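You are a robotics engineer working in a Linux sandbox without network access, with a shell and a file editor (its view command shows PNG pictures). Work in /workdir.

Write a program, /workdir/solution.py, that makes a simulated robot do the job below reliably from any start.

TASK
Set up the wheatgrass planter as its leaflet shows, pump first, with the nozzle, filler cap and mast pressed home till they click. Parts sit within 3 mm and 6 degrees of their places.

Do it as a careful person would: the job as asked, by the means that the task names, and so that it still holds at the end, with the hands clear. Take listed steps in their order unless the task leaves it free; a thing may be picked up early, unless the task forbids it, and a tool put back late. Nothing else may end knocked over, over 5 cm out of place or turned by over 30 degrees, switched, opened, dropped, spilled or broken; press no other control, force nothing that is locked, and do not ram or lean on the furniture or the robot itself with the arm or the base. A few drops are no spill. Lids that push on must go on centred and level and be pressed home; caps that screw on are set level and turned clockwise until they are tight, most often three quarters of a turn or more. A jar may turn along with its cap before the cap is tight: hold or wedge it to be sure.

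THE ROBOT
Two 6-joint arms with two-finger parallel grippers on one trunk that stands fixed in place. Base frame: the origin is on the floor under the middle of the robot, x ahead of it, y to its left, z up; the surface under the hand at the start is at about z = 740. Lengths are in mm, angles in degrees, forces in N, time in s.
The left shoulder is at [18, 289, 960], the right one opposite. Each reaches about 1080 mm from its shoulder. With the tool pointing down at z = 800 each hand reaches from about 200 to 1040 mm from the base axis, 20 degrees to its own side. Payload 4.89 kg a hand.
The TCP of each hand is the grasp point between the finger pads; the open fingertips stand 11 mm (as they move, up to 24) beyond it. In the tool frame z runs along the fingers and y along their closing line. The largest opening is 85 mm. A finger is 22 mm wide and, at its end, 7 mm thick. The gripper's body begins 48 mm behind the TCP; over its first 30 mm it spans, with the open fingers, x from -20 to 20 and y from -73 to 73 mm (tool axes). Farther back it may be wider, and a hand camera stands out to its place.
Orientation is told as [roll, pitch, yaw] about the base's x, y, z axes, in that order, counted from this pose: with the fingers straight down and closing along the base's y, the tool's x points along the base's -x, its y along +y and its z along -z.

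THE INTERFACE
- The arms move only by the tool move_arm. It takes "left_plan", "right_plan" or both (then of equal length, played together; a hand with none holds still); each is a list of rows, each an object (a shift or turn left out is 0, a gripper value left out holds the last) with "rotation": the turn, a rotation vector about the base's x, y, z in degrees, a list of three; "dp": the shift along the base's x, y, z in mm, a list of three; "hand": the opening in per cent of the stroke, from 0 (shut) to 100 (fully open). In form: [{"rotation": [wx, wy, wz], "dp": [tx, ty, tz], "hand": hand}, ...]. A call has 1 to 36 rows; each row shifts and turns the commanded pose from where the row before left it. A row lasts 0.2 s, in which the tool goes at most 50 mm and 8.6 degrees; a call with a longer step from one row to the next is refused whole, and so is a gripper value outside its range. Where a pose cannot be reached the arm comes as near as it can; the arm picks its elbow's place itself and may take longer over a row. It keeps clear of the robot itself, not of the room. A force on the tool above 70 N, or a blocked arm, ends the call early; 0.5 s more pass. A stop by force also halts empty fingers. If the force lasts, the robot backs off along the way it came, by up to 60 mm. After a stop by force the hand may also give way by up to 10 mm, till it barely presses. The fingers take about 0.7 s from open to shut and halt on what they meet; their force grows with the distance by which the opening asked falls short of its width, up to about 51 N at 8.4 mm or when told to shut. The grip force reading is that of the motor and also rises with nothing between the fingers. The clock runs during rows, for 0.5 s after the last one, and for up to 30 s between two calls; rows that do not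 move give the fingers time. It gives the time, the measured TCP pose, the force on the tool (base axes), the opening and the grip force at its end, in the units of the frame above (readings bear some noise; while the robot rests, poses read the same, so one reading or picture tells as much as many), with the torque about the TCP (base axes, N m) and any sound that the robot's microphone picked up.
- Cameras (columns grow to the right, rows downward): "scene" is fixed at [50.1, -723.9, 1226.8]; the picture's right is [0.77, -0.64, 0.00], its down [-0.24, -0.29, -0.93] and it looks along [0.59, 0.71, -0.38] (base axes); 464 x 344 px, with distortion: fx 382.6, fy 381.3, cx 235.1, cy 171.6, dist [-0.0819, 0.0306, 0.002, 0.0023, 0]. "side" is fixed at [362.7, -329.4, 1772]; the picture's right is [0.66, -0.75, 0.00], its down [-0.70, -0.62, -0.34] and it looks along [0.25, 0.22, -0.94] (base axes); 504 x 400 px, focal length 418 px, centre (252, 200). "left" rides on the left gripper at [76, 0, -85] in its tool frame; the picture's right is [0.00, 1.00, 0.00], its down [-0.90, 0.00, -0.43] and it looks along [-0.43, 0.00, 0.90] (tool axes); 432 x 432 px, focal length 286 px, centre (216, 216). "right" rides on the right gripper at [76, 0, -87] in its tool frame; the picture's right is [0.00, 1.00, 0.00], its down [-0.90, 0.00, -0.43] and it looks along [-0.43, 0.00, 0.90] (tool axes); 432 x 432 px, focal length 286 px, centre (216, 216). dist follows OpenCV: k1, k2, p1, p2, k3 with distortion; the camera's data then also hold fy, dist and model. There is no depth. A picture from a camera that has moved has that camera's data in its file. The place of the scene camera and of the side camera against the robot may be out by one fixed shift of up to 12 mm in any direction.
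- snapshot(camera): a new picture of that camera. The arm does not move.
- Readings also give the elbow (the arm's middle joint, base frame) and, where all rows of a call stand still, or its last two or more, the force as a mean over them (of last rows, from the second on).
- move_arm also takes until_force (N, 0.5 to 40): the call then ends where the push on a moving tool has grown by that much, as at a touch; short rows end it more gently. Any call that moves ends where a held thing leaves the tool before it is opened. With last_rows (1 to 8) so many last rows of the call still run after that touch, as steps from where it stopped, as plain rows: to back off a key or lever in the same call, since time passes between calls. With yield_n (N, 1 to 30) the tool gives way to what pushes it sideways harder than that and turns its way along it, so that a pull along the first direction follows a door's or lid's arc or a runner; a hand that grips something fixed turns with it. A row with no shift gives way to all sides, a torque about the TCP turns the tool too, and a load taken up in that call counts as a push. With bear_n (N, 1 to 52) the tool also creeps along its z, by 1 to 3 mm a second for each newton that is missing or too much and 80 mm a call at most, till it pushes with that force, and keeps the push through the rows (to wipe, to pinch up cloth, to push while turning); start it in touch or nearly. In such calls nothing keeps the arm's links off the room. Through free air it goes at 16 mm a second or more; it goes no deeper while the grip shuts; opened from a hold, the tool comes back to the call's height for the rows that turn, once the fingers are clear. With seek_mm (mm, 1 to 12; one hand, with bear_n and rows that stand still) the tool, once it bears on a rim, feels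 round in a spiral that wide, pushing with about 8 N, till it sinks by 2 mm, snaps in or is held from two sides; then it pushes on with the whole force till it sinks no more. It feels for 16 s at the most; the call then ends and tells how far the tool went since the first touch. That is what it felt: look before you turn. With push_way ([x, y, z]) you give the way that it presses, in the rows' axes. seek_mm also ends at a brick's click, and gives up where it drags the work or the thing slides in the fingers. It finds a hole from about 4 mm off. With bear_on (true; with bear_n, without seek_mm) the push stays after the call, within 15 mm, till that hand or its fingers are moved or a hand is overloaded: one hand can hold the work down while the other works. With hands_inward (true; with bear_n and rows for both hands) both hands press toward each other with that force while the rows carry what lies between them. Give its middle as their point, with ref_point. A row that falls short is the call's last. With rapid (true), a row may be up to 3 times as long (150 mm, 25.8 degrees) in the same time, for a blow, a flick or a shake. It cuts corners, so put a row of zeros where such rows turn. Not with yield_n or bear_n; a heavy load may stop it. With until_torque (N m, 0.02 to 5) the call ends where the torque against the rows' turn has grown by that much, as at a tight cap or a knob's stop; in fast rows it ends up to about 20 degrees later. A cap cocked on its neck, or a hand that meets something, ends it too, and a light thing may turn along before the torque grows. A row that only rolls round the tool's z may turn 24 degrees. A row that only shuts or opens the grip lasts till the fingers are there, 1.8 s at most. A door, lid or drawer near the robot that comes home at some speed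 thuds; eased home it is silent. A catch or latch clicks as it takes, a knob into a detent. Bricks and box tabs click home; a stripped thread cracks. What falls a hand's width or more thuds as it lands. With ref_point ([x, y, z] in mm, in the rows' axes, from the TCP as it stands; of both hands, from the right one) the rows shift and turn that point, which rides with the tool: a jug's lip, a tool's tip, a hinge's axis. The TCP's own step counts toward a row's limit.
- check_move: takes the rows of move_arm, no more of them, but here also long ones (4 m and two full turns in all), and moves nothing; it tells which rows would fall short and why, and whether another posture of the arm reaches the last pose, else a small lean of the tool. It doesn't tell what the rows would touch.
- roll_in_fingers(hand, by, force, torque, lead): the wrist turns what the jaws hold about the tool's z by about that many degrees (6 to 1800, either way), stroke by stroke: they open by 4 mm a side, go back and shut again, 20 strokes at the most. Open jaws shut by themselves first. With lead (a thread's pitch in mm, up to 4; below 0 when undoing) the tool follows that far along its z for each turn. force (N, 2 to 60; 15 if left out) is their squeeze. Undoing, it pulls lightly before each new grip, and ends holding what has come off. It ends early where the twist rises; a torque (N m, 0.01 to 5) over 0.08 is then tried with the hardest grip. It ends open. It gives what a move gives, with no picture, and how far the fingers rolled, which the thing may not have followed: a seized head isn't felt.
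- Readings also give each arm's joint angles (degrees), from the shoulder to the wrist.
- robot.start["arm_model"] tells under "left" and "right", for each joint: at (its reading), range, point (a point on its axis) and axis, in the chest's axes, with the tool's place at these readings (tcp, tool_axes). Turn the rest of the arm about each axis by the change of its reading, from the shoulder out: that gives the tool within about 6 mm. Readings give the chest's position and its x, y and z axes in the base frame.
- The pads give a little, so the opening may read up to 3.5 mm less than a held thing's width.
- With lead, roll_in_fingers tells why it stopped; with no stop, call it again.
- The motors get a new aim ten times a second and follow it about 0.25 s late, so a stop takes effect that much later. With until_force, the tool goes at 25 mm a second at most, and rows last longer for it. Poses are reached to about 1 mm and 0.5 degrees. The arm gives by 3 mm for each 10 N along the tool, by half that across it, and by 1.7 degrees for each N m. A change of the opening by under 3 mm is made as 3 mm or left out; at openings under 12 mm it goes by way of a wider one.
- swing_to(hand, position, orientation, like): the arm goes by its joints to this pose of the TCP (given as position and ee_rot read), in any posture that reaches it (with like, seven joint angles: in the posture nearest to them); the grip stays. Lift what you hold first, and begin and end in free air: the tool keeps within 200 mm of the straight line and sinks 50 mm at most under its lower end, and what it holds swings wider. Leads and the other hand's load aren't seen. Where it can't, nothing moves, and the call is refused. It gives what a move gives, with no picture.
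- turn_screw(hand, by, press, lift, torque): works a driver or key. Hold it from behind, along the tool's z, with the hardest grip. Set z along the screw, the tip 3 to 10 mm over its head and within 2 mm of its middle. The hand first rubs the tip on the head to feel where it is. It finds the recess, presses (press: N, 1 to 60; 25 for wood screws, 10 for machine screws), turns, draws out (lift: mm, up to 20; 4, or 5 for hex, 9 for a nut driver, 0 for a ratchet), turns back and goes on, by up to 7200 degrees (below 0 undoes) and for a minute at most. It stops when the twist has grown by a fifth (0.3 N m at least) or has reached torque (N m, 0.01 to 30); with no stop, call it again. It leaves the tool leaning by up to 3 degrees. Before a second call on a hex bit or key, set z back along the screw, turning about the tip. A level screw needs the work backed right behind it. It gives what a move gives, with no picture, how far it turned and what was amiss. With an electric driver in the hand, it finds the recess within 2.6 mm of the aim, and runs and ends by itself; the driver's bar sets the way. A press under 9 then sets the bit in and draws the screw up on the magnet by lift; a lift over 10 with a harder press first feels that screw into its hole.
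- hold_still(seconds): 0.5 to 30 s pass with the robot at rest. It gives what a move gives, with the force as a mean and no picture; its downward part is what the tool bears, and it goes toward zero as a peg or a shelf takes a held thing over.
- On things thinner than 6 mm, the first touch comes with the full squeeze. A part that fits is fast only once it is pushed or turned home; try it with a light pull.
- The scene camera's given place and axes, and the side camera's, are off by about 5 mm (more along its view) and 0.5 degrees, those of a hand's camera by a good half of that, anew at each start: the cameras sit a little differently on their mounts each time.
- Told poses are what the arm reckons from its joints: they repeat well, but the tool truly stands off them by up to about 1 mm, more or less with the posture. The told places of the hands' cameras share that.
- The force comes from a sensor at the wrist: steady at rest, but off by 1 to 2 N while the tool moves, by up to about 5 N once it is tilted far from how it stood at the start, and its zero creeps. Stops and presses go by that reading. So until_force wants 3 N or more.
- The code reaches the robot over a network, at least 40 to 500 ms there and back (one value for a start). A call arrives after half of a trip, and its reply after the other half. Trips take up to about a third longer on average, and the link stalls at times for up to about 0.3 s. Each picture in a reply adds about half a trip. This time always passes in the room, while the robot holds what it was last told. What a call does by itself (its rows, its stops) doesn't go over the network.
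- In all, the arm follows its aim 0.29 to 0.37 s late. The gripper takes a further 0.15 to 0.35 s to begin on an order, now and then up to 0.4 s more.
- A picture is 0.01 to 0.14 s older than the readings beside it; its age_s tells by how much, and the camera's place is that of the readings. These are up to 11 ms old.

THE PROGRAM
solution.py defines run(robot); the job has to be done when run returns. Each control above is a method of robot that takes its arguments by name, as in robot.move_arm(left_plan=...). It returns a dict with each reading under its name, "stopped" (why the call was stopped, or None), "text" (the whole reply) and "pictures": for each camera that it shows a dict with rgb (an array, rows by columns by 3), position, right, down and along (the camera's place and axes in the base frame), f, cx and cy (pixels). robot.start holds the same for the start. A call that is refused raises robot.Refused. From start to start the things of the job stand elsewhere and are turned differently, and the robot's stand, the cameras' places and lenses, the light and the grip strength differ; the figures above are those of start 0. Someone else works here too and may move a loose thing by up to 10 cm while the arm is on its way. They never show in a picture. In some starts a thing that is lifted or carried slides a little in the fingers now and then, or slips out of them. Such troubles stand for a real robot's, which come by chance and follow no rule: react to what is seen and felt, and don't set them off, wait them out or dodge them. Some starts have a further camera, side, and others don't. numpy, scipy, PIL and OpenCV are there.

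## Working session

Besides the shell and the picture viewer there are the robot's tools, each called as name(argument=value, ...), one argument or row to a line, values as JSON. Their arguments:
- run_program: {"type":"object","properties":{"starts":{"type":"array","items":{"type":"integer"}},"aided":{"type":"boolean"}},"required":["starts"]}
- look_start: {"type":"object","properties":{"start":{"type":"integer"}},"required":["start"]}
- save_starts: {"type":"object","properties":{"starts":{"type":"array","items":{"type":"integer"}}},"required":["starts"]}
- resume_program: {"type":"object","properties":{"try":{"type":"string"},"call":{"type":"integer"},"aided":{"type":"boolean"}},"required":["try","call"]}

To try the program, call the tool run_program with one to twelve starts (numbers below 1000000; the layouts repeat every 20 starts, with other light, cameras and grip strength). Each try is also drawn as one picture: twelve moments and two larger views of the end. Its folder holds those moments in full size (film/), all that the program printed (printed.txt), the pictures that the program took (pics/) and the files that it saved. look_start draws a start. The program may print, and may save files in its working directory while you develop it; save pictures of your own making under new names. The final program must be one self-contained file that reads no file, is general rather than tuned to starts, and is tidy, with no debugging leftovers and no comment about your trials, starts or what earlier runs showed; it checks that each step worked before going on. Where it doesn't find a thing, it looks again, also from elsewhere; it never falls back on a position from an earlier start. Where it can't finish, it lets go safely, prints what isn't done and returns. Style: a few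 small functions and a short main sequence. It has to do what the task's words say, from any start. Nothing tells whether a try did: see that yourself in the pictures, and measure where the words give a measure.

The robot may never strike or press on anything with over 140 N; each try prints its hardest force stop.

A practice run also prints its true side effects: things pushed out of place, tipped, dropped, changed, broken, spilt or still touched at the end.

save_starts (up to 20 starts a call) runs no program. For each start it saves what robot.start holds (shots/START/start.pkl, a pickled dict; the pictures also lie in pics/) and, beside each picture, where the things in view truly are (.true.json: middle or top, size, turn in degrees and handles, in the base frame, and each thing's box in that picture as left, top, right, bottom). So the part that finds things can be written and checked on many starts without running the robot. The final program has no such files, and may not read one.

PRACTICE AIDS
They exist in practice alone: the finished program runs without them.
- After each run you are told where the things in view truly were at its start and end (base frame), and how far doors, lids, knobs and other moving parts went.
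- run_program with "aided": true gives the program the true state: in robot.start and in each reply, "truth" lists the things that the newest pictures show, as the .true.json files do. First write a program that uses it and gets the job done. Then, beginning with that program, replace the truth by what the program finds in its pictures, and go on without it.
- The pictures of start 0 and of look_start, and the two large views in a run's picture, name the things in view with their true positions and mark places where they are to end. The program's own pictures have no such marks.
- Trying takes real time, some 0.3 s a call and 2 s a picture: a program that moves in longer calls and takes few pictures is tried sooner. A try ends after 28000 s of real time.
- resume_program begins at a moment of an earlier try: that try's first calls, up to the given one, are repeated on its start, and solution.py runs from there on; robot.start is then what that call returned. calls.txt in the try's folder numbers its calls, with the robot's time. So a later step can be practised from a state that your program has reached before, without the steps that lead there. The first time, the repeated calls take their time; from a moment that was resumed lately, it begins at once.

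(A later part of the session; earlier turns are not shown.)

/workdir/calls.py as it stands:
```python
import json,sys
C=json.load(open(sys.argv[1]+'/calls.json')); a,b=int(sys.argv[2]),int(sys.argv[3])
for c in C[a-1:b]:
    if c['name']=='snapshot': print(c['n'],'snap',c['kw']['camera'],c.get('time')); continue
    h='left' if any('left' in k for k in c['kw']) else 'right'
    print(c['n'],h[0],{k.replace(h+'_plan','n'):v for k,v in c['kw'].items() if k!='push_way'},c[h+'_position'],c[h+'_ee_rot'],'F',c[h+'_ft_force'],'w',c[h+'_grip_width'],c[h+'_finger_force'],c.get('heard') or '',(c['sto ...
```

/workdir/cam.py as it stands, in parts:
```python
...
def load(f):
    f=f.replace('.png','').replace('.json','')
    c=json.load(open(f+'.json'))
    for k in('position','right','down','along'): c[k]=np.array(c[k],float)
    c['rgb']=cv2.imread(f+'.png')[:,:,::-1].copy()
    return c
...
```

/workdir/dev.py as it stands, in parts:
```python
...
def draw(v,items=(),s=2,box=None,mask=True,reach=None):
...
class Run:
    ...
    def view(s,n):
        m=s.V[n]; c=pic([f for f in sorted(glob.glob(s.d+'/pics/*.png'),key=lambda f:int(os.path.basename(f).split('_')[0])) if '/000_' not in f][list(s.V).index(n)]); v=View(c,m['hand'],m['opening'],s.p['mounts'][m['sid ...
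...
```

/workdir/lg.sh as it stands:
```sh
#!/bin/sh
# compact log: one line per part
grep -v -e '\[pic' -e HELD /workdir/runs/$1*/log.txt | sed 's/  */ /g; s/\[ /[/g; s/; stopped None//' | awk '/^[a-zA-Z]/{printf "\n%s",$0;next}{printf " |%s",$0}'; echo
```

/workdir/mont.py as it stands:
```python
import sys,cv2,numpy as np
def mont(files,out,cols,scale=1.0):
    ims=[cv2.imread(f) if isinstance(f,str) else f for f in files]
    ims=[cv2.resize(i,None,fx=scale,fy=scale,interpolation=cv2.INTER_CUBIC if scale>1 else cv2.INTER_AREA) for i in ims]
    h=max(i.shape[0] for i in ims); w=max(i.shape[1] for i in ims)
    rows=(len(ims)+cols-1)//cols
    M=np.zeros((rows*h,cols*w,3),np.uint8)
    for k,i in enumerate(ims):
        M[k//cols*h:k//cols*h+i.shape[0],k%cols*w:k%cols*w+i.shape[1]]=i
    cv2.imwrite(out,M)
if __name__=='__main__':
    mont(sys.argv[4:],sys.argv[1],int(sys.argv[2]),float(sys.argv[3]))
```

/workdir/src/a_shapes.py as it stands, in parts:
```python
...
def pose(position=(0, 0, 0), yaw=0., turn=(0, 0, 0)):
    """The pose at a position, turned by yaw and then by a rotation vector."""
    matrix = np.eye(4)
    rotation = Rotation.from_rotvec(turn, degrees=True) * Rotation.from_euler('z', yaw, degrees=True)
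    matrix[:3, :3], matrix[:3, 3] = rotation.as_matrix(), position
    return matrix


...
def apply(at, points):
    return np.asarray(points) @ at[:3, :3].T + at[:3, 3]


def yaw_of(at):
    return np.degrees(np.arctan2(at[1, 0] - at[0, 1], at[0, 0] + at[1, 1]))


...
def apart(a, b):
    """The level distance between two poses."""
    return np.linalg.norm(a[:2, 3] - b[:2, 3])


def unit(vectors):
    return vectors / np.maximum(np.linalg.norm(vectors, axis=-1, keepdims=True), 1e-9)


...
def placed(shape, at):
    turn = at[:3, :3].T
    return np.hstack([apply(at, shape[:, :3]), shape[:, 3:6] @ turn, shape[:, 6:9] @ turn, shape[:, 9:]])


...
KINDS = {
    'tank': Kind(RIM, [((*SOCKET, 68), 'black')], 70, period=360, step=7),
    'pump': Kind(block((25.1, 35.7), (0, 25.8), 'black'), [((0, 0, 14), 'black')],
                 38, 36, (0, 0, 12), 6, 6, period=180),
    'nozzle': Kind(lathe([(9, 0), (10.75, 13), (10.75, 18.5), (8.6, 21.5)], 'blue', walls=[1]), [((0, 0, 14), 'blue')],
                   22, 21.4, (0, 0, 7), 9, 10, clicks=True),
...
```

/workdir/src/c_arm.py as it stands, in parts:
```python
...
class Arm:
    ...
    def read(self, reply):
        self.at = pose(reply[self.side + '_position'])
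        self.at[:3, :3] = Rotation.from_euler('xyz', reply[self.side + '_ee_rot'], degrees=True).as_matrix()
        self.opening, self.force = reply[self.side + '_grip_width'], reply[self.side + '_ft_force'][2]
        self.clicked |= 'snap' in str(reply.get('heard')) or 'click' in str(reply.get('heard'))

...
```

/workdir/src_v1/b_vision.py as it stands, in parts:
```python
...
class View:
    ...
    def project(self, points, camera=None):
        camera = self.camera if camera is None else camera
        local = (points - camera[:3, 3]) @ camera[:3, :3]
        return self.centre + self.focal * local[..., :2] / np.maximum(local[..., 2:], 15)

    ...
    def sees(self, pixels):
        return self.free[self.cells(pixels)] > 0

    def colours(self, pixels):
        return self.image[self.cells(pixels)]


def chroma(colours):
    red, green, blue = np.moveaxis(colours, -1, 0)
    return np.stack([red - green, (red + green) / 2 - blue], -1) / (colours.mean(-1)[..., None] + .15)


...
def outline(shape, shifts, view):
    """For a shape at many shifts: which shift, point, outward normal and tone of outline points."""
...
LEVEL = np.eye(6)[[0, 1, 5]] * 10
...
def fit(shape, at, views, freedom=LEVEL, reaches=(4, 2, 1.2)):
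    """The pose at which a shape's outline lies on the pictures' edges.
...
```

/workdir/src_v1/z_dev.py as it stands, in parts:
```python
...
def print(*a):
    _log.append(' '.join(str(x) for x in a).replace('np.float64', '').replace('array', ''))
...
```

```bash
cd /workdir && python3 calls.py runs/012_start25 66 80 | cut -c1-200; python3 calls.py runs/012_start30 30 39 | cut -c1-250; python3 calls.py runs/012_start24 44 56 | cut -c1-200; python3 calls.py runs/012_start33 100 110 | cut -c1-200; ./lg.sh 012_start27 | tail -5 | cut -c1-700;  for s in 23 29; do echo "== $s"; ./lg.sh 012_start$s | cut -c1-900 | grep -v -e '^pod (' ; done
```

```text
66 r {'n': 5} [602.3, 98.8, 922.1] [0.0, 0.4, 0.2] F [0.5, -0.2, -0.6] w 28.4 0.1   170.6
67 r {'n': 1} [603.2, 99.2, 929.8] [0.0, -0.7, 0.2] F [0.2, -0.3, -0.9] w 28.4 0.0   171.7
68 snap right None
69 r {'n': 2} [603.4, 99.5, 969.5] [0.1, -0.7, 0.2] F [0.1, 0.0, -1.0] w 28.4 0.0   173.6
70 r {'n': 19} [430.1, -430.0, 1039.8] [-0.1, -0.2, -0.2] F [0.7, -0.2, -0.9] w 28.4 0.1   178.3
71 l {'n': 26} [750.2, 82.9, 807.5] [-0.1, 0.6, -89.7] F [-0.3, 1.3, 0.5] w 26.0 0.1   185.3
72 snap left None
73 l {'n': 1} [750.1, 84.0, 808.1] [-0.1, 0.5, -89.7] F [0.3, 0.7, 0.4] w 26.0 0.1   186.9
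74 l {'n': 9, 'until_force': 5} [750.6, 84.1, 786.4] [-0.3, 0.6, -89.7] F [1.1, 0.3, 1.2] w 26.0 0.0  stopped in row 9 (left hand): the force  189.4
75 l {'n': 1} [749.9, 83.7, 807.6] [-0.1, 0.5, -89.7] F [0.1, 0.4, 0.1] w 26.0 0.0   190.6
76 l {'n': 7} [749.8, 83.7, 808.7] [0.3, -0.3, -90.3] F [-0.1, 0.0, 0.3] w 26.0 0.1   193.1
77 snap left None
78 l {'n': 1} [749.9, 83.7, 808.3] [0.3, -0.3, -90.3] F [0.1, 0.0, 0.4] w 26.0 0.2   194.7
79 l {'n': 9, 'until_force': 5} [750.3, 83.7, 787.4] [0.2, -0.2, -90.3] F [0.2, 0.7, 1.0] w 26.0 0.0  stopped in row 8 (left hand): the force  197.1
80 l {'n': 1} [749.9, 84.0, 807.4] [0.3, -0.3, -90.3] F [0.1, 0.8, 0.3] w 26.0 0.1   198.2
30 r {'n': 10} [600.1, 10.4, 1029.8] [0.1, -0.1, -0.2] F [-0.2, -0.5, 0.2] w 85.2 0.1   57.5
31 snap right None
32 r {'n': 7} [653.2, 149.8, 920.5] [0.0, -27.9, -0.2] F [1.0, 1.1, 1.6] w 85.2 0.2   60.3
33 snap right None
34 r {'n': 21} [780.0, 124.6, 935.0] [-1.2, -0.4, 76.5] F [-0.2, -0.5, 0.5] w 85.2 0.1   65.3
35 r {'n': 1} [780.7, 124.1, 935.0] [-1.2, -0.4, 77.5] F [0.2, 0.1, 0.0] w 85.2 0.1   66.3
36 snap right None
37 r {'n': 30} [779.1, 127.8, 934.2] [-1.0, -1.0, 61.4] F [-0.1, -0.4, 0.2] w 85.2 0.0   68.8
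38 r {'n': 2} [762.3, 114.7, 969.2] [-0.9, -0.9, 61.4] F [0.6, 0.2, 0.0] w 85.2 0.0   70.0
39 r {'n': 22} [429.8, -429.7, 1039.9] [0.0, -0.3, -0.2] F [0.1, -0.4, 0.2] w 85.2 0.0   75.4
44 r {'n': 1} [568.9, -138.1, 814.6] [-0.2, 0.2, -7.3] F [-0.2, -0.5, -0.5] w 52.4 0.1   112.7
45 r {'n': 10} [568.3, -137.1, 815.3] [-0.1, 0.0, -7.3] F [-0.5, -0.4, 0.1] w 52.4 0.1   115.6
46 snap right None
47 r {'n': 1} [567.4, -136.9, 815.0] [-0.1, 0.0, -6.8] F [0.4, -0.6, 0.2] w 52.1 0.0   116.8
48 r {'n': 11, 'until_force': 5} [568.0, -136.8, 789.2] [0.1, 0.0, -6.8] F [0.7, -1.1, 0.7] w 52.1 0.1  stopped in row 10 (right hand): the forc 119.2
49 r {'n': 1} [567.4, -136.7, 815.0] [-0.1, -0.1, -6.8] F [0.3, -0.8, -0.2] w 52.4 0.0   120.2
50 r {'n': 10} [566.7, -137.4, 815.3] [0.0, -0.1, -6.8] F [-0.6, -0.3, 0.2] w 52.4 0.0   123.2
51 snap right None
52 r {'n': 1} [566.6, -137.5, 815.0] [0.0, -0.1, -6.8] F [-0.4, -0.1, 0.1] w 52.1 0.0   124.3
53 r {'n': 11, 'until_force': 5} [566.9, -137.8, 788.7] [0.2, -0.1, -6.7] F [-0.9, -1.5, 0.9] w 52.1 0.0  stopped in row 10 (right hand): the forc 127.0
54 r {'n': 1} [566.6, -137.6, 815.1] [0.0, -0.1, -6.8] F [0.1, -0.7, -0.3] w 52.4 0.1   127.9
55 r {'n': 10} [568.0, -136.6, 815.4] [-0.5, -0.1, -6.8] F [-0.2, -0.4, 0.7] w 52.1 0.1   130.9
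56 snap right None
100 snap right None
101 r {'n': 15} [661.1, -113.9, 820.0] [0.2, 0.2, -49.7] F [-0.3, -0.8, 0.2] w 50.5 0.1   250.4
102 snap right None
103 r {'n': 1} [661.1, -114.0, 819.9] [0.2, 0.2, -49.8] F [-0.3, -0.7, 0.0] w 50.5 0.2   251.9
104 r {'n': 6, 'until_force': 5} [660.9, -113.4, 797.5] [0.2, 0.2, -49.8] F [0.3, -0.7, 0.4] w 50.5 0.1   254.0
105 r {'n': 1} [661.0, -113.4, 797.6] [0.2, 0.2, -50.2] F [0.0, -0.8, 0.6] w 34.0 16.7   255.9
106 r {'n': 17} [661.0, -113.6, 913.2] [0.2, 0.1, -50.2] F [0.1, -0.9, -0.2] w 31.4 0.0  stopped in row 6 (right hand): the held  258.0
107 r {'n': 1} [661.0, -113.5, 939.3] [0.1, 0.1, -50.2] F [0.7, -1.1, -0.1] w 31.4 0.0   259.1
108 r {'n': 1} [660.9, -113.5, 939.3] [0.1, 0.1, -50.2] F [0.3, -1.0, -0.2] w 85.1 0.0   261.0
109 r {'n': 13} [670.9, -173.8, 979.7] [-0.1, 0.1, 0.0] F [0.4, -0.4, 0.0] w 85.1 0.1   264.6
110 snap right None
pod (14, 96, 43) | pod close 0.96 shift [-0.4 0.6] | held 0.72 0.69 -0.3 | planter 0.87 shift [0. 0.3] 0.6 | touch True [-0.4 -0.5 1. ] | seated 0.98 [-0.2 -0.2] | planter 0.88 shift [-0.2 0.1] 0.6
dome (14, -96, 73) | dome close 0.84 shift [-0.3 -0.2] | held 0.20 0.20 0.1 | planter 0.89 shift [1.1 0.2] 0.6 | touch True [-0.5 -0.1 0.1] | seated 0.75 [-0.2 -0.2] | planter 0.95 shift [0.1 0.2] 0.6
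dome (14, -32, 73) | dome close 0.78 shift [-0.1 -0.2] | held 0.24 0.22 -0.2 | planter 0.97 shift [0.2 -0.3] 0.5 | touch True [0.1 0.1 -0.2] | seated 0.79 [-0.6 -0.2] | planter 0.95 shift [-0.2 0.3] 0.5
dome (14, 32, 73) | dome close 0.40 shift [-0.4 0.2] | hunt dome [((0.68), ([758., 311.])), ((0.22), ([671., 245.]))] | dome close 0.30 shift [-0.1 -0. ] | hunt dome [((0.64), ([758., 311.])), ((0.23), ([671., 248.]))] | dome close 0.46 shift [0.1 0.1] | hunt dome [((0.69), ([758., 311.])), ((0.24), ([900., 436.]))] | dome close 0.41 shift [-0. -0.3] | hunt dome [((0.69), ([758., 311.])), ((0.26), ([667., 252.]))] | dome close 0.37 shift [0.3 0.6] | hunt dome [((0.65), ([758., 311.])), ((0.25), ([902., 435.]))]
Not done: the dome could not be taken
== 23

table 740.0 [-1.6 1.3 1.4 0.3 0.1 0.1] [-0.3 -0.8 -3.6 -0.2 -0.1 0.2]
mast 0.78 0.35 0.28
hood 0.84 0.44 0.33
pot 0.93 0.92 0.87 0.80 0.51 0.44
pod 0.86 0.85 0.83 0.76 0.47 0.31
dome 0.87 0.82 0.81 0.69 0.29 0.28
float 0.98 0.43 0.42
cap 1.00 0.46 0.41
nozzle 0.99 0.16 0.12
pump 0.62 0.39 0.28
pump (-24, 0, 5) | pump close 0.50 shift [-0.5 0.8] | hunt pump [((0.45), ([909., -200.])), ((0.36), ([897., -180.]))] | hunt pump [((0.64), ([896., -189.])), ((0.4), ([432., 35.]))] | pump close 0.51 shift [-0.7 1.2] | held 1.00 1.00 1.1 | planter 0.79 shift [0.5 0.4] 0.0 | touch True [0.8 0.3 4.5] | press False [0.7 0.4 -0.2] | seated 0.51 [0.1 -1.4] | planter 0.72 shift [-0.2 -0.1] 0.0
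nozzle (-24, 0, 33) | nozzle close 1.00 shift [0.1 -0.1] | held 0.98 0.97 0.6 | planter 0.85 shift [0.1 0.2] 0.0 | touch True [0.7 0.4 7.5] | [90 heard snap] | press True [1. 0.6 -0.2] | seated 0.98 [0.5 0.2] | planter 0.69 shift [-0.1 -0.3] 0.0
deck (0, 0, 62) | deck close 1.00 shift [0.1 0. ] | held 0.98 0.98 0.3 | planter 0.13 shift [-0.3 0. ] -0.0 | touch True [0.1 0.4 6.3] | press False [0.1 -0.4 0.1] | seated 0.99 [0.2 -0.7] | planter 0.92 shift [-0.1 -0.6] 0.1
pot (14, -96, 40) | pot close 0.82 shift [0.1 0.3] | held 0.38 0.38 0.1 | planter 0.89 shift [0.5 0.3] 0.1 | touch True [0. 0.9 -0.2] | seated 0.99 [-0.1 0.6] | planter 0.87 shift [0.1 0. ] 0.0
pot (14, -32, 40) | pot close 0.78 shift [0.3 0.6] | held 0.46 0.41 -0.0 | planter 0.91 shift [0.1 0.1] -0.1 | touch True [-0.1 -0.4 -0.1] | seated 0.96 [-0.1 -0.2] | planter 0.90 shift [-0. 0.] -0.1
pot (14, 32, 40) | pot close 0.90 shift [0.5 0.3] | held 0.56 0.59 0.5 | planter 0.88 shift [0. -0.1] -0.1 | touch True [-0. 0.3 -0.5] | seated 0.98 [-0.3 0.4] | planter 0.89 shift [-0. -0.2] -0.0
pot (14, 96, 40) | pot close 0.93 shift [-0.1 0.3] | held 0.49 0.43 0.4 | planter 0.89 shift [-0.3 0.6] -0.1 | touch True [-0. 0.9 -0.2] | seated 0.99 [0.1 1. ] | planter 0.84 shift [-0. -0.] -0.0
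dome (14, -96, 73) | dome close 0.74 shift [0.4 -0.7] | held 0.17 0.17 0.1 | planter 0.83 shift [-0.1 -0.7] 0.1 | touch True [-0.2 1.2 0. ] | seated 0.83 [-0.5 0.2] | planter 0.91 shift [-0.2 -0. ] 0.1
dome (14, -32, 73) | dome close 0.65 shift [1. -0.9] | held 0.14 0.13 -0.1 | planter 0.96 shift [0. 0.1] -0.1 | touch True [0.5 -0.7 -0.3] | seated 0.94 [-0.1 -1.5] | planter 0.92 shift [0.1 0.1] -0.0
dome (14, 32, 73) | dome close 0.60 shift [-0.1 -1. ] | held 0.12 0.12 -0.1 | planter 0.92 shift [-0.2 -0.1] 0.0 | touch True [0.1 0.3 -0.2] | seated 0.89 [-0.1 -0.7] | planter 0.92 shift [-0.2 -0.2] 0.0
dome (14, 96, 73) | dome close 0.94 shift [1.3 -0.1] | held 0.25 0.25 -0.0 | planter 0.98 shift [0.5 0.3] 0.1 | touch True [-0.8 0.3 -0.2] | seated 0.87 [-0.2 -0.5] | planter 0.96 shift [-0.2 -0.2] -0.0
float (-32, -64, 32) | float close 0.95 shift [0.5 0.5] | held 1.00 1.00 -0.6 | planter 0.77 shift [0.3 0.5] 0.0 | touch True [0.4 0.5 -0. ] | seated 0.91 [-0.3 0.2] | planter 0.58 shift [-0.2 -0. ] -0.1
cap (-32, 64, 62) | cap close 0.94 shift [0.6 0.1] | held 1.00 1.00 0.2 | planter 0.58 shift [0.2 -0.1] -0.1 | touch True [-0.3 -0.7 3.1] | [283 heard snap] | press True [-0.3 0.3 2.1] | seated 0.91 [0.1 0.1] | planter 0.46 shift [-0.2 0.3] 0.0
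mast (69, 0, 27.5) | mast close 0.71 shift [-0.8 -0.8] | held 0.31 0.32 -1.6 | planter 0.95 shift [-0.1 -0.2] -0.0 | touch True [-0.6 0.5 2.1] | [300 heard snap] | press True [-0.6 0.3 1.1] | seated 0.95 [-1. 0.1]
hood (69, 0, 170) | hood close 0.91 shift [0.4 -0.1] | held 0.20 0.19 0.4 | touch True [-0. 0.2 0.5] | seated 0.46 [-0.8 0.5]
== 29

table 739.6 [-0.3 -0.7 8.6 0.1 0.2 0.3] [0.6 -2.5 1.7 -0. 0.1 0.4]
mast 0.79 0.28 0.24
hood 0.88 0.50 0.28
pot 0.95 0.95 0.93 0.90 0.41 0.37
pod 0.99 0.95 0.91 0.88 0.39 0.34
dome 0.91 0.70 0.67 0.65 0.28 0.18
float 1.00 0.44 0.34
cap 0.93 0.45 0.37
nozzle 0.98 0.45 0.41
pump 0.75 0.41 0.41
pump (-24, 0, 5) | pump close 0.70 shift [-0.9 0.3] | held 1.00 1.00 0.4 | planter 0.69 shift [-0.3 -0.2] 0.1 | touch True [0.4 0.5 -0.1] | seated 0.79 [-0.7 -1.8] | planter 0.74 shift [0.1 0. ] 0.1
nozzle (-24, 0, 33) | nozzle close 0.69 shift [-0.4 1.1] | held 0.68 0.75 -3.2 | planter 0.67 shift [-0.3 -0.2] 0.1 | touch True [-0.2 -0. 9.9] | [61 heard snap] | press True [1.5 0.8 1.2] | seated 1.00 [-0.1 -0.4] | planter 0.67 shift [0.4 0.2] 0.0
deck (0, 0, 62) | deck close 0.95 shift [-0.4 0.4] | held 0.98 0.98 -0.9 | planter 0.18 shift [0.1 -0. ] -0.0 | touch True [0.1 -0.5 0.1] | seated 0.93 [-1.1 -0.6] | planter 0.90 shift [-0.7 -0.5] 0.2
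pot (14, -96, 40) | pot close 0.83 shift [-0.6 0.3] | held 0.50 0.54 -0.5 | planter 0.95 shift [0. 0.1] 0.0 | touch True [0.1 0.1 -0.5] | seated 0.99 [0.1 -0.5] | planter 0.95 shift [0.1 -0.2] 0.1
pot (14, -32, 40) | pot close 0.87 shift [-0.3 0.5] | held 0.70 0.70 -0.3 | planter 0.98 shift [0.1 0.2] 0.1 | touch True [0.1 -0.6 -0.3] | seated 0.99 [0.1 -0.8] | planter 0.97 shift [0. -0.] 0.1
pot (14, 32, 40) | pot close 0.91 shift [-0.5 0.3] | held 0.63 0.66 0.8 | planter 0.96 shift [0. -0.] 0.1 | touch True [-0.7 0.5 -0.2] | seated 0.99 [-0.5 0.5] | planter 0.92 shift [0.1 0.2] 0.1
pot (14, 96, 40) | pot close 0.92 shift [-0.4 0.4] | held 0.67 0.67 -0.0 | planter 0.96 shift [0. 0.2] 0.2 | touch True [1. -0.1 -0.2] | seated 0.99 [0.9 -0.5] | planter 0.95 shift [0.2 0.1] 0.1
dome (14, -96, 73) | dome close 0.26 shift [-0.6 -1.4] | hunt dome [((0.69), ([397., -69.])), ((0.09), ([414., 54.]))] | dome close 0.63 shift [0. 0.1] | held 0.29 0.23 -0.3 | planter 0.93 shift [-0.5 0.3] 0.1 | touch True [0.1 0.8 0.1] | seated 0.85 [-0.5 -0.6] | planter 0.94 shift [-0. -0.2] 0.0
dome (14, -32, 73) | dome close 0.88 shift [0.2 -0.7] | held 0.20 0.23 0.1 | planter 0.94 shift [0.8 0.4] -0.0 | touch True [-0.2 -0.5 -0.2] | seated 0.78 [-0.2 -0.7] | planter 0.95 shift [-0.2 -0.2] 0.0
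dome (14, 32, 73) | dome close 0.93 shift [1.7 5.1] | held 0.17 0.15 -0.1 | planter 0.98 shift [0.1 -0.3] -0.1 | touch True [0.1 0.3 -0.1] | seated 0.82 [-0.2 -0.5] | planter 0.97 shift [0.2 0.1] 0.0
dome (14, 96, 73) | dome close 0.76 shift [-0.1 -0.3] | held 0.38 0.38 -0.1 | planter 0.91 shift [-0.4 0.3] -0.0 | touch True [-0.3 0. 0.2] | seated 0.72 [-0.6 -0.2] | planter 0.94 shift [0.1 0.1] -0.0
float (-32, -64, 32) | float close 1.00 shift [-0.4 0.2] | held 0.89 0.89 -0.1 | planter 0.82 shift [-0.4 -0.5] 0.2 | touch True [0.2 -0.5 -0.2] | seated 0.93 [0.4 -1.4] | planter 0.61 shift [0. 0.] 0.2
cap (-32, 64, 62) | cap close 0.98 shift [-0. 0.4] | held 1.00 1.00 -0.1 | planter 0.66 shift [0.1 -0. ] 0.1 | touch True [-0.1 -0. 1.1] | [256 heard snap] | press True [0.1 0.4 -1.7] | seated 0.88 [-0.3 -0.9] | planter 0.46 shift [-0.2 0. ] -0.0
mast (69, 0, 27.5) | mast close 0.76 shift [0.2 -0.2] | held 0.27 0.28 -0.9 | planter 0.89 shift [0.7 0.6] 0.0 | touch True [-0.2 0.7 0.6] | [273 heard snap] | press True [1. 0.4 -8.7] | seated 0.95 [-0.8 -0.1]
hood (69, 0, 170) | hood close 0.86 shift [0.7 -0.2] | [284 heard None; stopped stopped in row 6 (left hand): the held thing left the tool; the commanded pose is now the measured one] | dropped at [776. 313. 884.] | hunt hood [((0.91), ([775., 311.])), ((0.4), ([916., 288.]))] | hood close 0.84 shift [0.5 -0.2] | held 0.27 0.26 0.4 | touch True [0.6 0. 16.7] | press False [0.7 0. 0.1] | seated 0.74 [0.4 0.1]
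```

View /workdir/runs/012_start24/film.png

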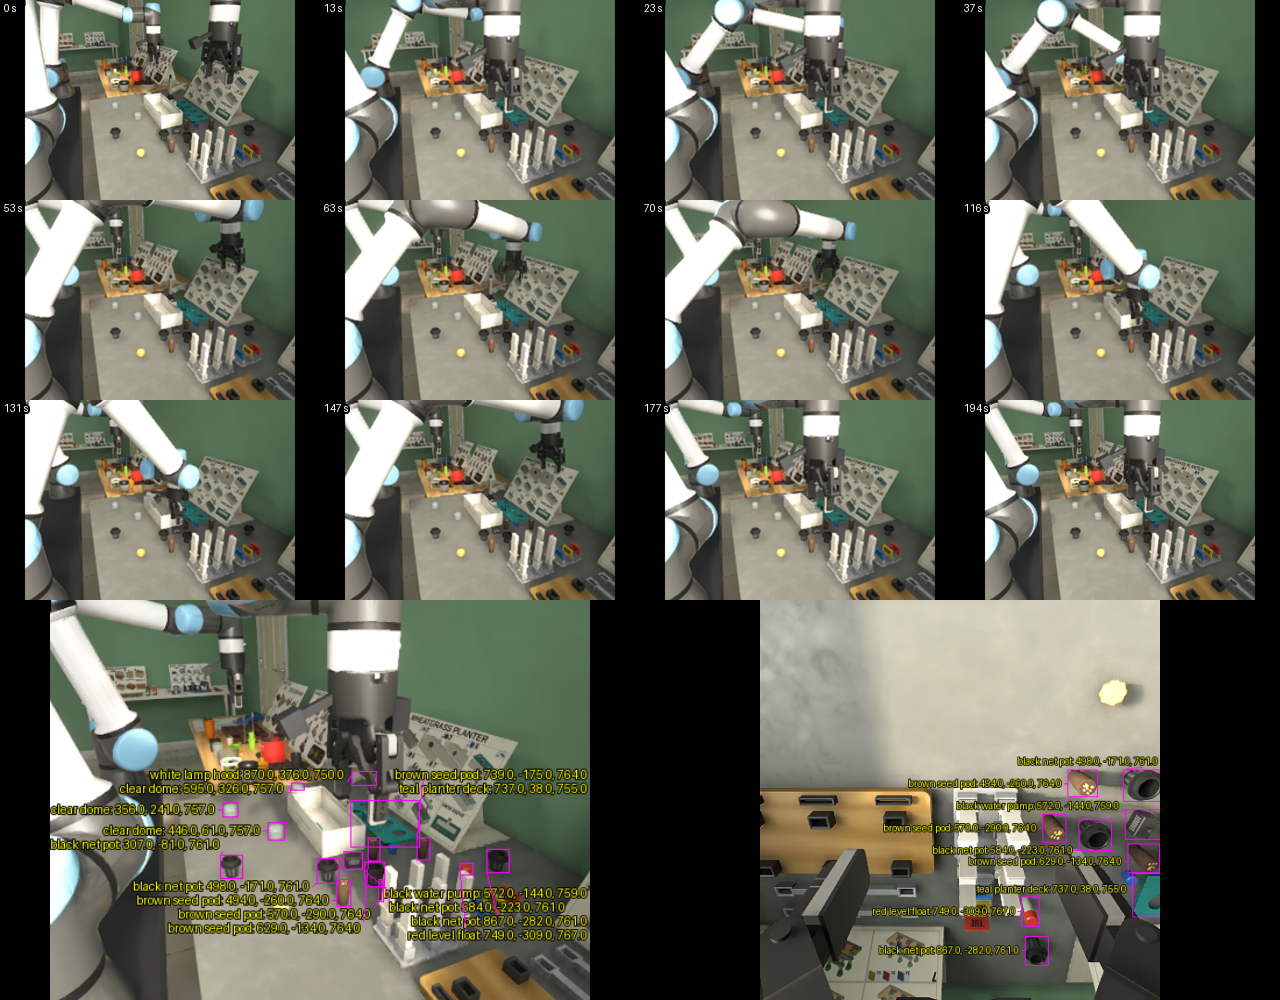

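```bash
cd /workdir && cat >> dev.py <<'E'
def tagged(R,tag):
    """call numbers of the snapshots whose next log line contains tag"""
    log=open(R.d+'/log.txt').read().split('\n')
    return [c['n'] for c in R.calls if c['name']=='snapshot' and c['log']+1<len(log) and tag in log[c['log']+1]]
def crop(v,point,items=(),r=60,s=2,**k):
    x,y=np.clip(v.project(np.asarray(point,float)).astype(int),r,432-r); return draw(v,items,s,(x-r,y-r,x+r,y+r),mask=False,**k)
def nearest_part(v,name):
    return min([at for n,at in v.parts if n==name],key=lambda at:apart(at,v.hand))
E
cat > t8.py <<'E'
from dev import *
ims=[]
for r,name,k in (('012_start24','pump',0),('012_start24','pump',3),('012_start23','pump',0),('012_start23','pump',1),('012_start26','pump',0),('012_start27','dome',2),('012_start27','dome',3),('012_start29','dome',0),('012_start23','dome',2),('012_start25','deck',0)):
    R=Run(r); v=R.view(tagged(R,name+' close')[k]); at=nearest_part(v,name)
    ims.append(crop(v,apply(at,(-32*(name=='deck'),0,15)),r=60))
R=Run('012_start24')
for n in list(R.V)[8:12]:
    v=R.view(n); ims.append(crop(v,(572,-144,755),r=60))
v=R.view(list(R.V)[8]); ims.append(cv2.resize(v.rgb[:,:,::-1],(240,240)))
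R=Run('012_start33')
for n in list(R.V)[-10:-5]:
    v=R.view(n); ims.append(crop(v,(641,-153,755),r=60))
mont(ims,'v/a.png',5)
E
python3 t8.py
```

```text
(no output)
```

View /workdir/v/a.png

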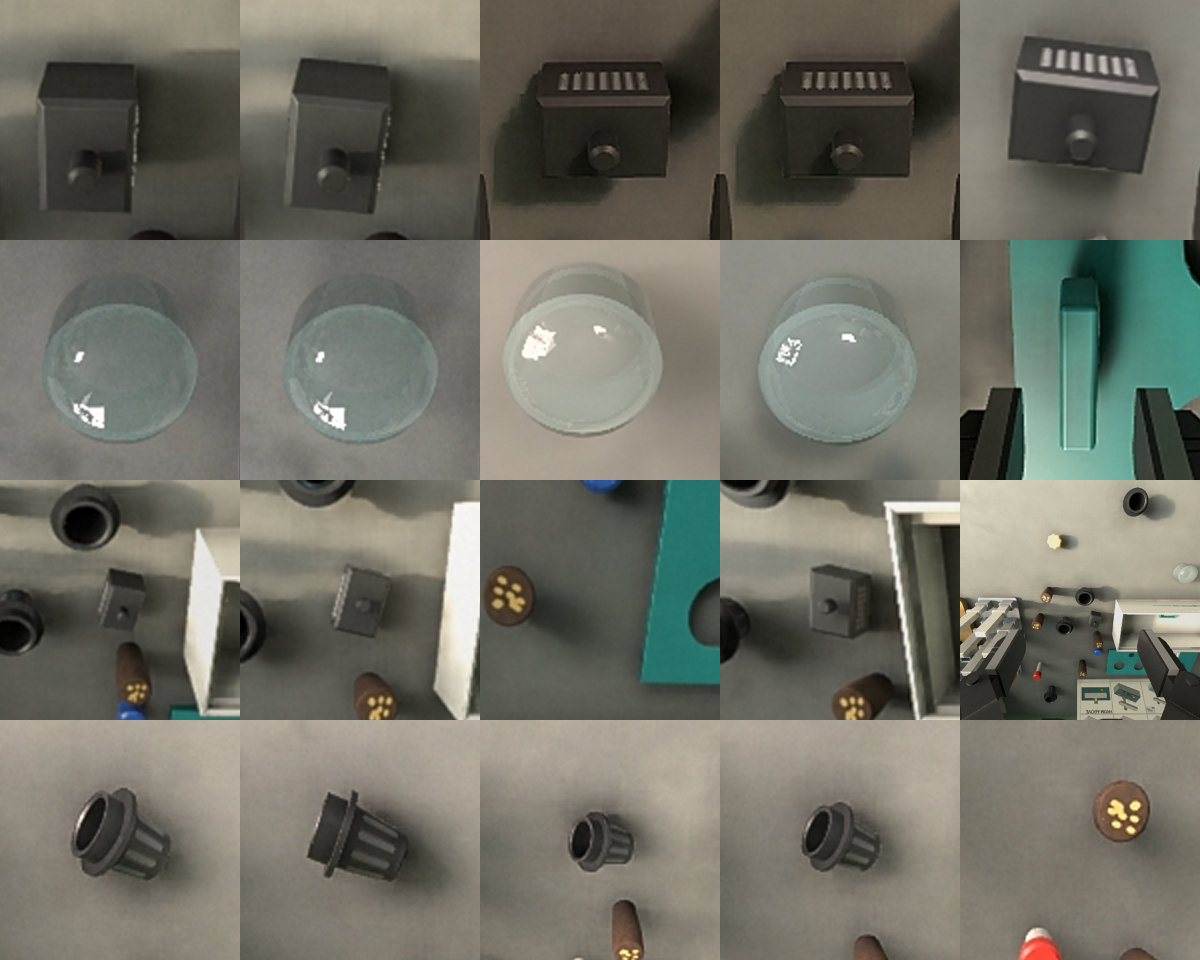

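save_starts(
  starts=[100,101,102,103,104,105,106,107,108,109,110,111,112,113,114,115,116,117,118,119],
)

```text
shots/100: start.pkl, pics/000_scene.true.json, pics/000_right.true.json, pics/000_left.true.json, pics/000_side.true.json
shots/101: start.pkl, pics/000_scene.true.json, pics/000_right.true.json, pics/000_left.true.json, pics/000_side.true.json
shots/102: start.pkl, pics/000_scene.true.json, pics/000_right.true.json, pics/000_left.true.json, pics/000_side.true.json
shots/103: start.pkl, pics/000_scene.true.json, pics/000_right.true.json, pics/000_left.true.json, pics/000_side.true.json
shots/104: start.pkl, pics/000_scene.true.json, pics/000_right.true.json, pics/000_left.true.json, pics/000_side.true.json
shots/105: start.pkl, pics/000_scene.true.json, pics/000_right.true.json, pics/000_left.true.json, pics/000_side.true.json
shots/106: start.pkl, pics/000_scene.true.json, pics/000_right.true.json, pics/000_left.true.json, pics/000_side.true.json
shots/107: start.pkl, pics/000_scene.true.json, pics/000_right.true.json, pics/000_left.true.json, pics/000_side.true.json
shots/108: start.pkl, pics/000_scene.true.json, pics/000_right.true.json, pics/000_left.true.json, pics/000_side.true.json
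shots/109: start.pkl, pics/000_scene.true.json, pics/000_right.true.json, pics/000_left.true.json, pics/000_side.true.json
shots/110: start.pkl, pics/000_scene.true.json, pics/000_right.true.json, pics/000_left.true.json, pics/000_side.true.json
shots/111: start.pkl, pics/000_scene.true.json, pics/000_right.true.json, pics/000_left.true.json, pics/000_side.true.json
shots/112: start.pkl, pics/000_scene.true.json, pics/000_right.true.json, pics/000_left.true.json, pics/000_side.true.json
shots/113: start.pkl, pics/000_scene.true.json, pics/000_right.true.json, pics/000_left.true.json, pics/000_side.true.json
shots/114: start.pkl, pics/000_scene.true.json, pics/000_right.true.json, pics/000_left.true.json, pics/000_side.true.json
shots/115: start.pkl, pics/000_scene.true.json, pics/000_right.true.json, pics/000_left.true.json, pics/000_side.true.json
shots/116: start.pkl, pics/000_scene.true.json, pics/000_right.true.json, pics/000_left.true.json, pics/000_side.true.json
shots/117: start.pkl, pics/000_scene.true.json, pics/000_right.true.json, pics/000_left.true.json, pics/000_side.true.json
shots/118: start.pkl, pics/000_scene.true.json, pics/000_right.true.json, pics/000_left.true.json, pics/000_side.true.json
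shots/119: start.pkl, pics/000_scene.true.json, pics/000_right.true.json, pics/000_left.true.json, pics/000_side.true.json
```

```bash
cd /workdir
python3 - <<'E'
import json
C=json.load(open('/workdir/runs/012_start24/calls.json'))
for c in C[:8]: print(c['name'],list(c.keys())[-6:], (c.get('truth') or [None])[:1])
E
ls shots/3 shots/3/pics; head -c 600 shots/3/pics/000_left.true.json
```

```text
move_arm ['right_ft_torque', 'right_grip_width', 'right_finger_force', 'right_joint angles', "left joints allow a turn about the tool's z of", 'truth'] [{'name': 'black water pump', 'centre': [572.0, -144.0, 759.0], 'size': [36.0, 26.0, 38.0], 'yaw': -13.0, 'tilt': 0, 'foot_top_z': [740.0, 778.0]}]
move_arm ['right_ft_torque', 'right_grip_width', 'right_finger_force', 'right_joint angles', "left joints allow a turn about the tool's z of", 'truth'] [{'name': 'black water pump', 'centre': [572.0, -144.0, 759.0], 'size': [36.0, 26.0, 38.0], 'yaw': -13.0, 'tilt': 0, 'foot_top_z': [740.0, 778.0]}]
move_arm ['right_ft_torque', 'right_grip_width', 'right_finger_force', 'right_joint angles', "right joints allow a turn about the tool's z of", 'truth'] [{'name': 'black water pump', 'centre': [572.0, -144.0, 759.0], 'size': [36.0, 26.0, 38.0], 'yaw': -13.0, 'tilt': 0, 'foot_top_z': [740.0, 778.0]}]
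move_arm ['right_ft_torque', 'right_grip_width', 'right_finger_force', 'right_joint angles', "left joints allow a turn about the tool's z of", 'truth'] [{'name': 'black water pump', 'centre': [572.0, -144.0, 759.0], 'size': [36.0, 26.0, 38.0], 'yaw': -13.0, 'tilt': 0, 'foot_top_z': [740.0, 778.0]}]
snapshot ['log', 'kw', 'dp', 'stopped', 'taken', 'truth'] [{'name': 'black water pump', 'centre': [572.0, -144.0, 759.0], 'size': [36.0, 26.0, 38.0], 'yaw': -13.0, 'tilt': 0, 'foot_top_z': [740.0, 778.0]}]
move_arm ['right_ft_torque', 'right_grip_width', 'right_finger_force', 'right_joint angles', "left joints allow a turn about the tool's z of", 'truth'] [{'name': 'black water pump', 'centre': [572.0, -144.0, 759.0], 'size': [36.0, 26.0, 38.0], 'yaw': -13.0, 'tilt': 0, 'foot_top_z': [740.0, 778.0]}]
snapshot ['log', 'kw', 'dp', 'stopped', 'taken', 'truth'] [{'name': 'black water pump', 'centre': [572.0, -144.0, 759.0], 'size': [36.0, 26.0, 38.0], 'yaw': -13.0, 'tilt': 0, 'foot_top_z': [740.0, 778.0]}]
move_arm ['right_ft_torque', 'right_grip_width', 'right_finger_force', 'right_joint angles', "left joints allow a turn about the tool's z of", 'truth'] [{'name': 'black water pump', 'centre': [572.0, -144.0, 759.0], 'size': [36.0, 26.0, 38.0], 'yaw': -13.0, 'tilt': 0, 'foot_top_z': [740.0, 778.0]}]
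shots/3:
pics
start.pkl

shots/3/pics:
000_left.json
000_left.png
000_left.true.json
000_right.json
000_right.png
000_right.true.json
000_scene.json
000_scene.png
000_scene.true.json
000_side.json
000_side.png
000_side.true.json
{"time_s": 0.0, "things": [{"name": "black water pump", "centre": [894.0, -188.0, 759.0], "size": [36.0, 26.0, 38.0], "yaw": -82.0, "tilt": 0, "foot_top_z": [740.0, 778.0]}, {"name": "teal planter deck", "centre": [796.0, 75.0, 755.0], "size": [270.0, 102.0, 30.0], "yaw": -95.0, "tilt": 0, "foot_top_z": [740.0, 770.0], "box": [0, 202, 187, 279]}, {"name": "black net pot", "centre": [482.0, -113.0, 761.0], "size": [46.0, 46.0, 43.0], "yaw": 103.0, "tilt": 0, "foot_top_z": [740.0, 783.0]}, {"name": "brown seed pod", "centre": [558.0, -184.0, 764.0], "size": [26.0, 26.0, 49.0], "yaw": 12.0, "tilt
```

```bash
cd /workdir && python3 - <<'E'
from mont import mont
import glob
fs=[f'shots/{s}/pics/000_{h}.png' for s in range(100,115) for h in ('right','left')]
mont(fs,'v/a.png',6,.5)
E
```

```text
(no output)
```

View /workdir/v/a.png

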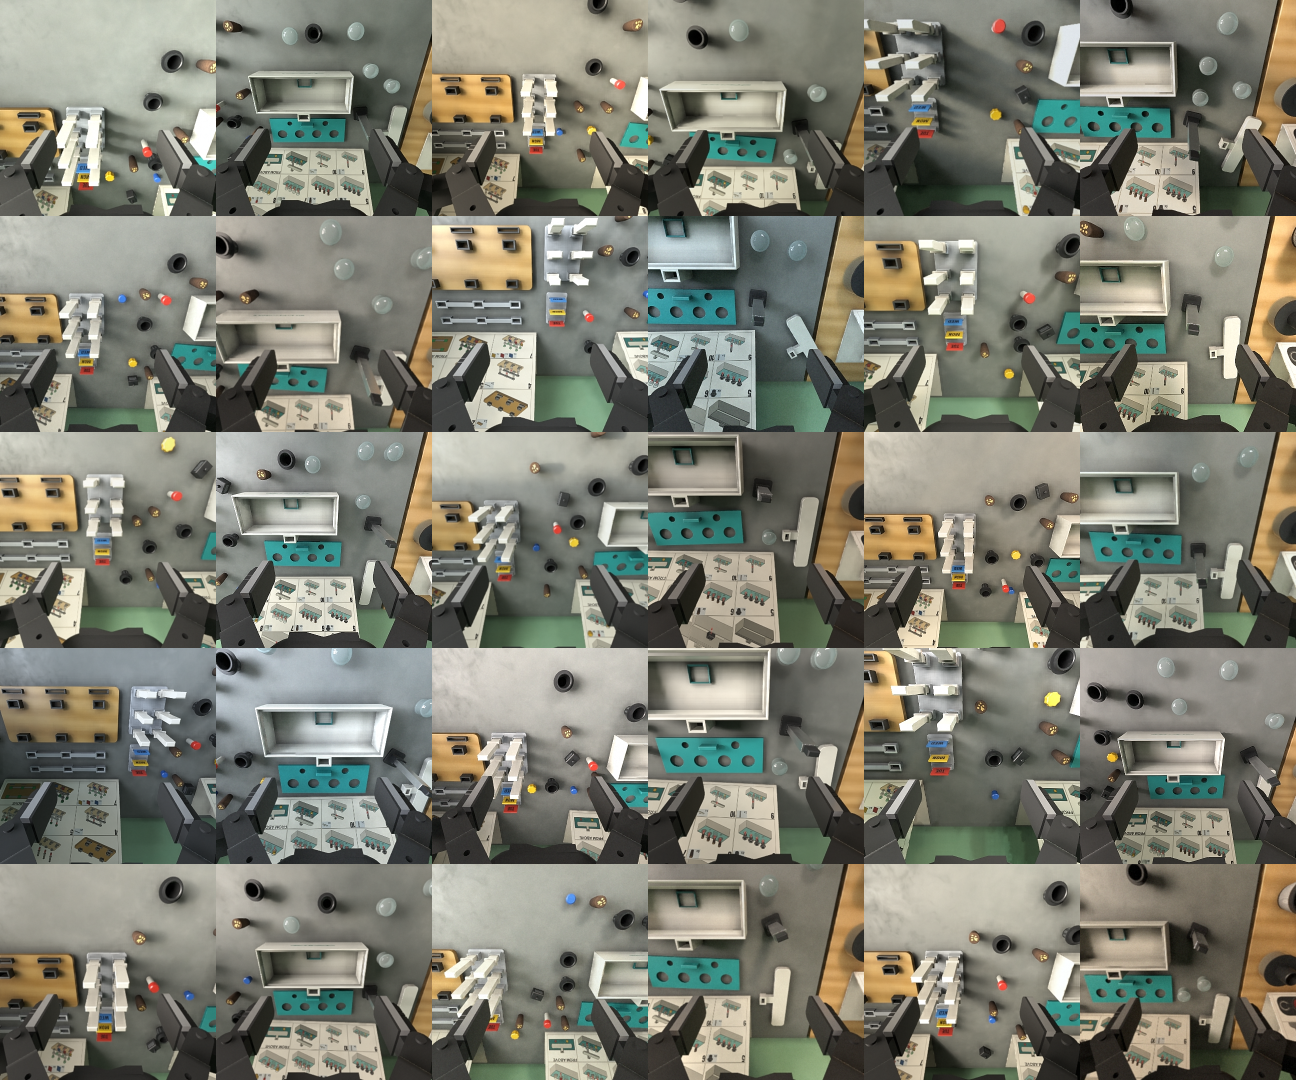

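```bash
cd /workdir && cat > mkset.py <<'E'
"""collects survey views + true poses per run into set.pkl (raw pictures, so View can change)"""
from dev import *
NAMES={'black water pump':'pump','teal planter deck':'deck','black net pot':'pot','brown seed pod':'pod','clear dome':'dome','red level float':'float','white lamp hood':'hood'}
def true_parts(truth):
    out=[]
    for t in truth:
        n=NAMES.get(t['name'])
        if not n or t['tilt']>3: continue
        at=pose((*t['centre'][:2],t['foot_top_z'][0]),t['yaw']+(90 if KINDS[n].period else 0))
        if n=='hood': at=at@pose((33.4,0,0))
        out.append((n,at))
    return out
if __name__=='__main__':
  S={}
  for d in sorted(glob.glob('runs/01[1-9]_*')+glob.glob('runs/0[2-9]?_*')):
    r=os.path.basename(d); s=int(r.split('start')[1])
    if not os.path.exists(d+'/views.pkl') or s in S: continue
    R=Run(r); ns=list(R.V)
    if len(ns)<17 or not R.calls[0].get('truth'): continue
    truth=true_parts(R.calls[0]['truth'])
    S[s]=dict(run=r,sweep=ns[0:4]+ns[8:12],truth=truth,room=R.view(ns[16]).parts,table=R.p['table'],
        close=[(name,n) for name in KINDS for n in tagged(R,name+' close')])
    print(s,r,[(n,at[:2,3].round().tolist(),round(yaw_of(at))) for n,at in S[s]['room'] if n in('tank','mast','cap','nozzle','hood')],[(at[:2,3].round().tolist(),round(yaw_of(at))) for n,at in truth if n=='hood'])
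  pickle.dump(S,open('set.pkl','wb'))
E
python3 mkset.py
```

```text
21 011_start21 [('tank', [625.0, 49.0], 0), ('mast', [709.0, 257.0], 11), ('hood', [871.0, 316.0], -90), ('cap', [754.0, -214.0], 0), ('nozzle', [761.0, -325.0], 0)] [([870.0, 317.0], -90)]
22 011_start22 [('tank', [624.0, -1.0], 0), ('mast', [778.0, 180.0], -15), ('hood', [862.0, 282.0], -106), ('cap', [774.0, -266.0], 0), ('nozzle', [463.0, -275.0], 0)] [([861.0, 282.0], -106)]
23 012_start23 [('tank', [625.0, 100.0], 0), ('mast', [703.0, 308.0], -13), ('hood', [805.0, 363.0], -90), ('cap', [807.0, -195.0], 0), ('nozzle', [576.0, -243.0], 0)] [([805.0, 363.0], -90)]
24 012_start24 [('tank', [575.0, 50.0], 0), ('mast', [712.0, 235.0], -7), ('hood', [887.0, 347.0], -57), ('nozzle', [686.0, -132.0], 0)] [([888.0, 348.0], -57)]
25 012_start25 [('tank', [626.0, 100.0], 0), ('mast', [675.0, 296.0], 81), ('hood', [825.0, 363.0], -84), ('cap', [946.0, -186.0], 0), ('nozzle', [431.0, -252.0], 0)] [([824.0, 363.0], -84)]
26 012_start26 [('tank', [575.0, 49.0], 0), ('mast', [618.0, 311.0], -6), ('hood', [873.0, 383.0], 87), ('cap', [447.0, -240.0], 0), ('nozzle', [895.0, -192.0], 0)] [([874.0, 383.0], 87)]
27 012_start27 [('tank', [574.0, 100.0], 0), ('mast', [624.0, 289.0], -8), ('hood', [754.0, 363.0], -90), ('cap', [644.0, -121.0], 0), ('nozzle', [665.0, -244.0], 0)] [([755.0, 363.0], -90)]
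28 012_start28 [('tank', [574.0, 0.0], 0), ('mast', [738.0, 195.0], 2), ('hood', [823.0, 251.0], -91), ('cap', [653.0, -256.0], 0), ('nozzle', [821.0, -251.0], 0)] [([824.0, 251.0], -91)]
29 012_start29 [('tank', [574.0, 50.0], 0), ('mast', [667.0, 254.0], -26), ('hood', [775.0, 312.0], -90), ('cap', [743.0, -127.0], 0), ('nozzle', [793.0, -310.0], 0)] [([776.0, 313.0], -90)]
32 012_start32 [('tank', [624.0, 100.0], 0), ('mast', [737.0, 284.0], 2), ('hood', [818.0, 358.0], -91), ('cap', [787.0, -96.0], 0), ('nozzle', [687.0, -113.0], 0)] [([818.0, 359.0], -91)]
33 012_start33 [('tank', [625.0, 100.0], 0), ('mast', [659.0, 306.0], 23), ('hood', [886.0, 287.0], -91), ('cap', [885.0, -284.0], 0), ('nozzle', [437.0, -122.0], 0)] [([886.0, 287.0], -91)]
```

```bash
cd /workdir && cat > t9.py <<'E'
from dev import *
S=pickle.load(open('set.pkl','rb'))
rows={}
for s,D in S.items():
    R=Run(D['run']); views=[R.view(n) for n in D['sweep']]
    truth=D['truth']+[(n,at) for n,at in D['room'] if n in('mast','cap','nozzle','tank')]
    if s==24:
        v=views[4]; ray=v.camera[:3,:3]@np.r_[(np.array([149,110])-v.centre)/v.focal,1]; p=v.camera[:3,3]+ray*(758-v.camera[2,3])/ray[2]
        at=fit(KINDS['cap'].shape,pose((*p[:2],740)),views,LEVEL[:2],(10,4,2)); print('cap24',at[:3,3]); truth.append(('cap',at)); D['room'].append(('cap',at))
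    for n,at in truth:
        ins,outs=[],[]
        for v in views:
            _,pts,nr,tones=outline(placed(KINDS[n].shape,at),np.zeros((1,3)),v)
            a,b=v.project(pts-2.5*nr),v.project(pts+2.5*nr); ok=v.sees(a)&v.sees(b)&(unit(v.camera[:3,3]-pts)[:,2]>.7)
            if n in('tank','hood'): ok&=tones[:,0]>0
            ins.append(v.colours(a)[ok]); outs.append(v.colours(b)[ok])
        i,o=np.vstack(ins),np.vstack(outs)
        if len(i)>10:
            L=np.log(i+.1)-np.log(o+.1)
            rows.setdefault(n,[]).append(np.r_[s,np.median(i.mean(1)),np.median(chroma(i),0),np.median(L.mean(1)),np.median(L[:,0]-L[:,1]),np.median((L[:,0]+L[:,1])/2-L[:,2])])
pickle.dump(S,open('set.pkl','wb'))
np.set_printoptions(precision=2,suppress=True,linewidth=150)
print('bright, chroma a b | log diff: lum, r-g, y-b   (min / median / max over things)')
for n,r in rows.items():
    r=np.array(r)[:,1:]; print('%-7s'%n,r.min(0),np.median(r,0),r.max(0))
E
python3 t9.py
```

```text
cap24 [ 375.69375617 -262.42952923  740.        ]
bright, chroma a b | log diff: lum, r-g, y-b   (min / median / max over things)
pump    [ 0.31 -0.03 -0.03 -0.52 -0.03 -0.02] [ 0.4  -0.    0.   -0.46  0.   -0.  ] [ 0.5   0.02  0.03 -0.3   0.03  0.02]
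deck    [ 0.62 -0.63 -0.34  0.04 -0.7  -0.38] [ 0.81 -0.6  -0.32  0.22 -0.62 -0.34] [ 0.9  -0.58 -0.31  0.3  -0.47 -0.25]
pot     [ 0.26 -0.03 -0.04 -0.75 -0.02 -0.04] [ 0.39  0.   -0.01 -0.62  0.   -0.  ] [ 0.54  0.02  0.02 -0.46  0.02  0.03]
pod     [ 0.27  0.11  0.13 -0.68  0.11  0.12] [ 0.52  0.17  0.2  -0.38  0.16  0.2 ] [ 0.67  0.2   0.22 -0.2   0.19  0.24]
dome    [ 0.97 -0.08 -0.06  0.06 -0.06 -0.06] [ 1.09 -0.06 -0.04  0.18 -0.05 -0.04] [ 1.28 -0.04 -0.02  0.76  0.   -0.02]
float   [ 0.63  0.81  0.45 -0.2   0.7   0.42] [ 0.81  0.99  0.56 -0.13  0.85  0.51] [1.03 1.04 0.6  0.09 0.93 0.58]
hood    [ 1.19 -0.03 -0.03  0.61 -0.01 -0.04] [ 1.47  0.   -0.01  0.67  0.01 -0.02] [1.65 0.01 0.   0.91 0.03 0.  ]
tank    [ 1.36 -0.03 -0.04  0.54 -0.02 -0.04] [ 1.68 -0.01 -0.01  0.66  0.   -0.02] [1.82 0.02 0.01 0.8  0.02 0.01]
mast    [ 0.2  -0.04 -0.03 -0.58 -0.01 -0.01] [ 0.33 -0.01 -0.01 -0.51  0.    0.  ] [ 0.41  0.    0.02 -0.4   0.01  0.03]
cap     [ 1.    0.    0.01  0.    0.   -0.  ] [1.19 0.23 0.84 0.3  0.13 0.92] [1.4  0.27 0.92 0.43 0.18 1.05]
nozzle  [ 0.58 -0.33 -0.77 -0.21 -0.45 -0.71] [ 0.91 -0.27 -0.72 -0.01 -0.37 -0.65] [ 1.05 -0.22 -0.57  0.11 -0.3  -0.52]
```

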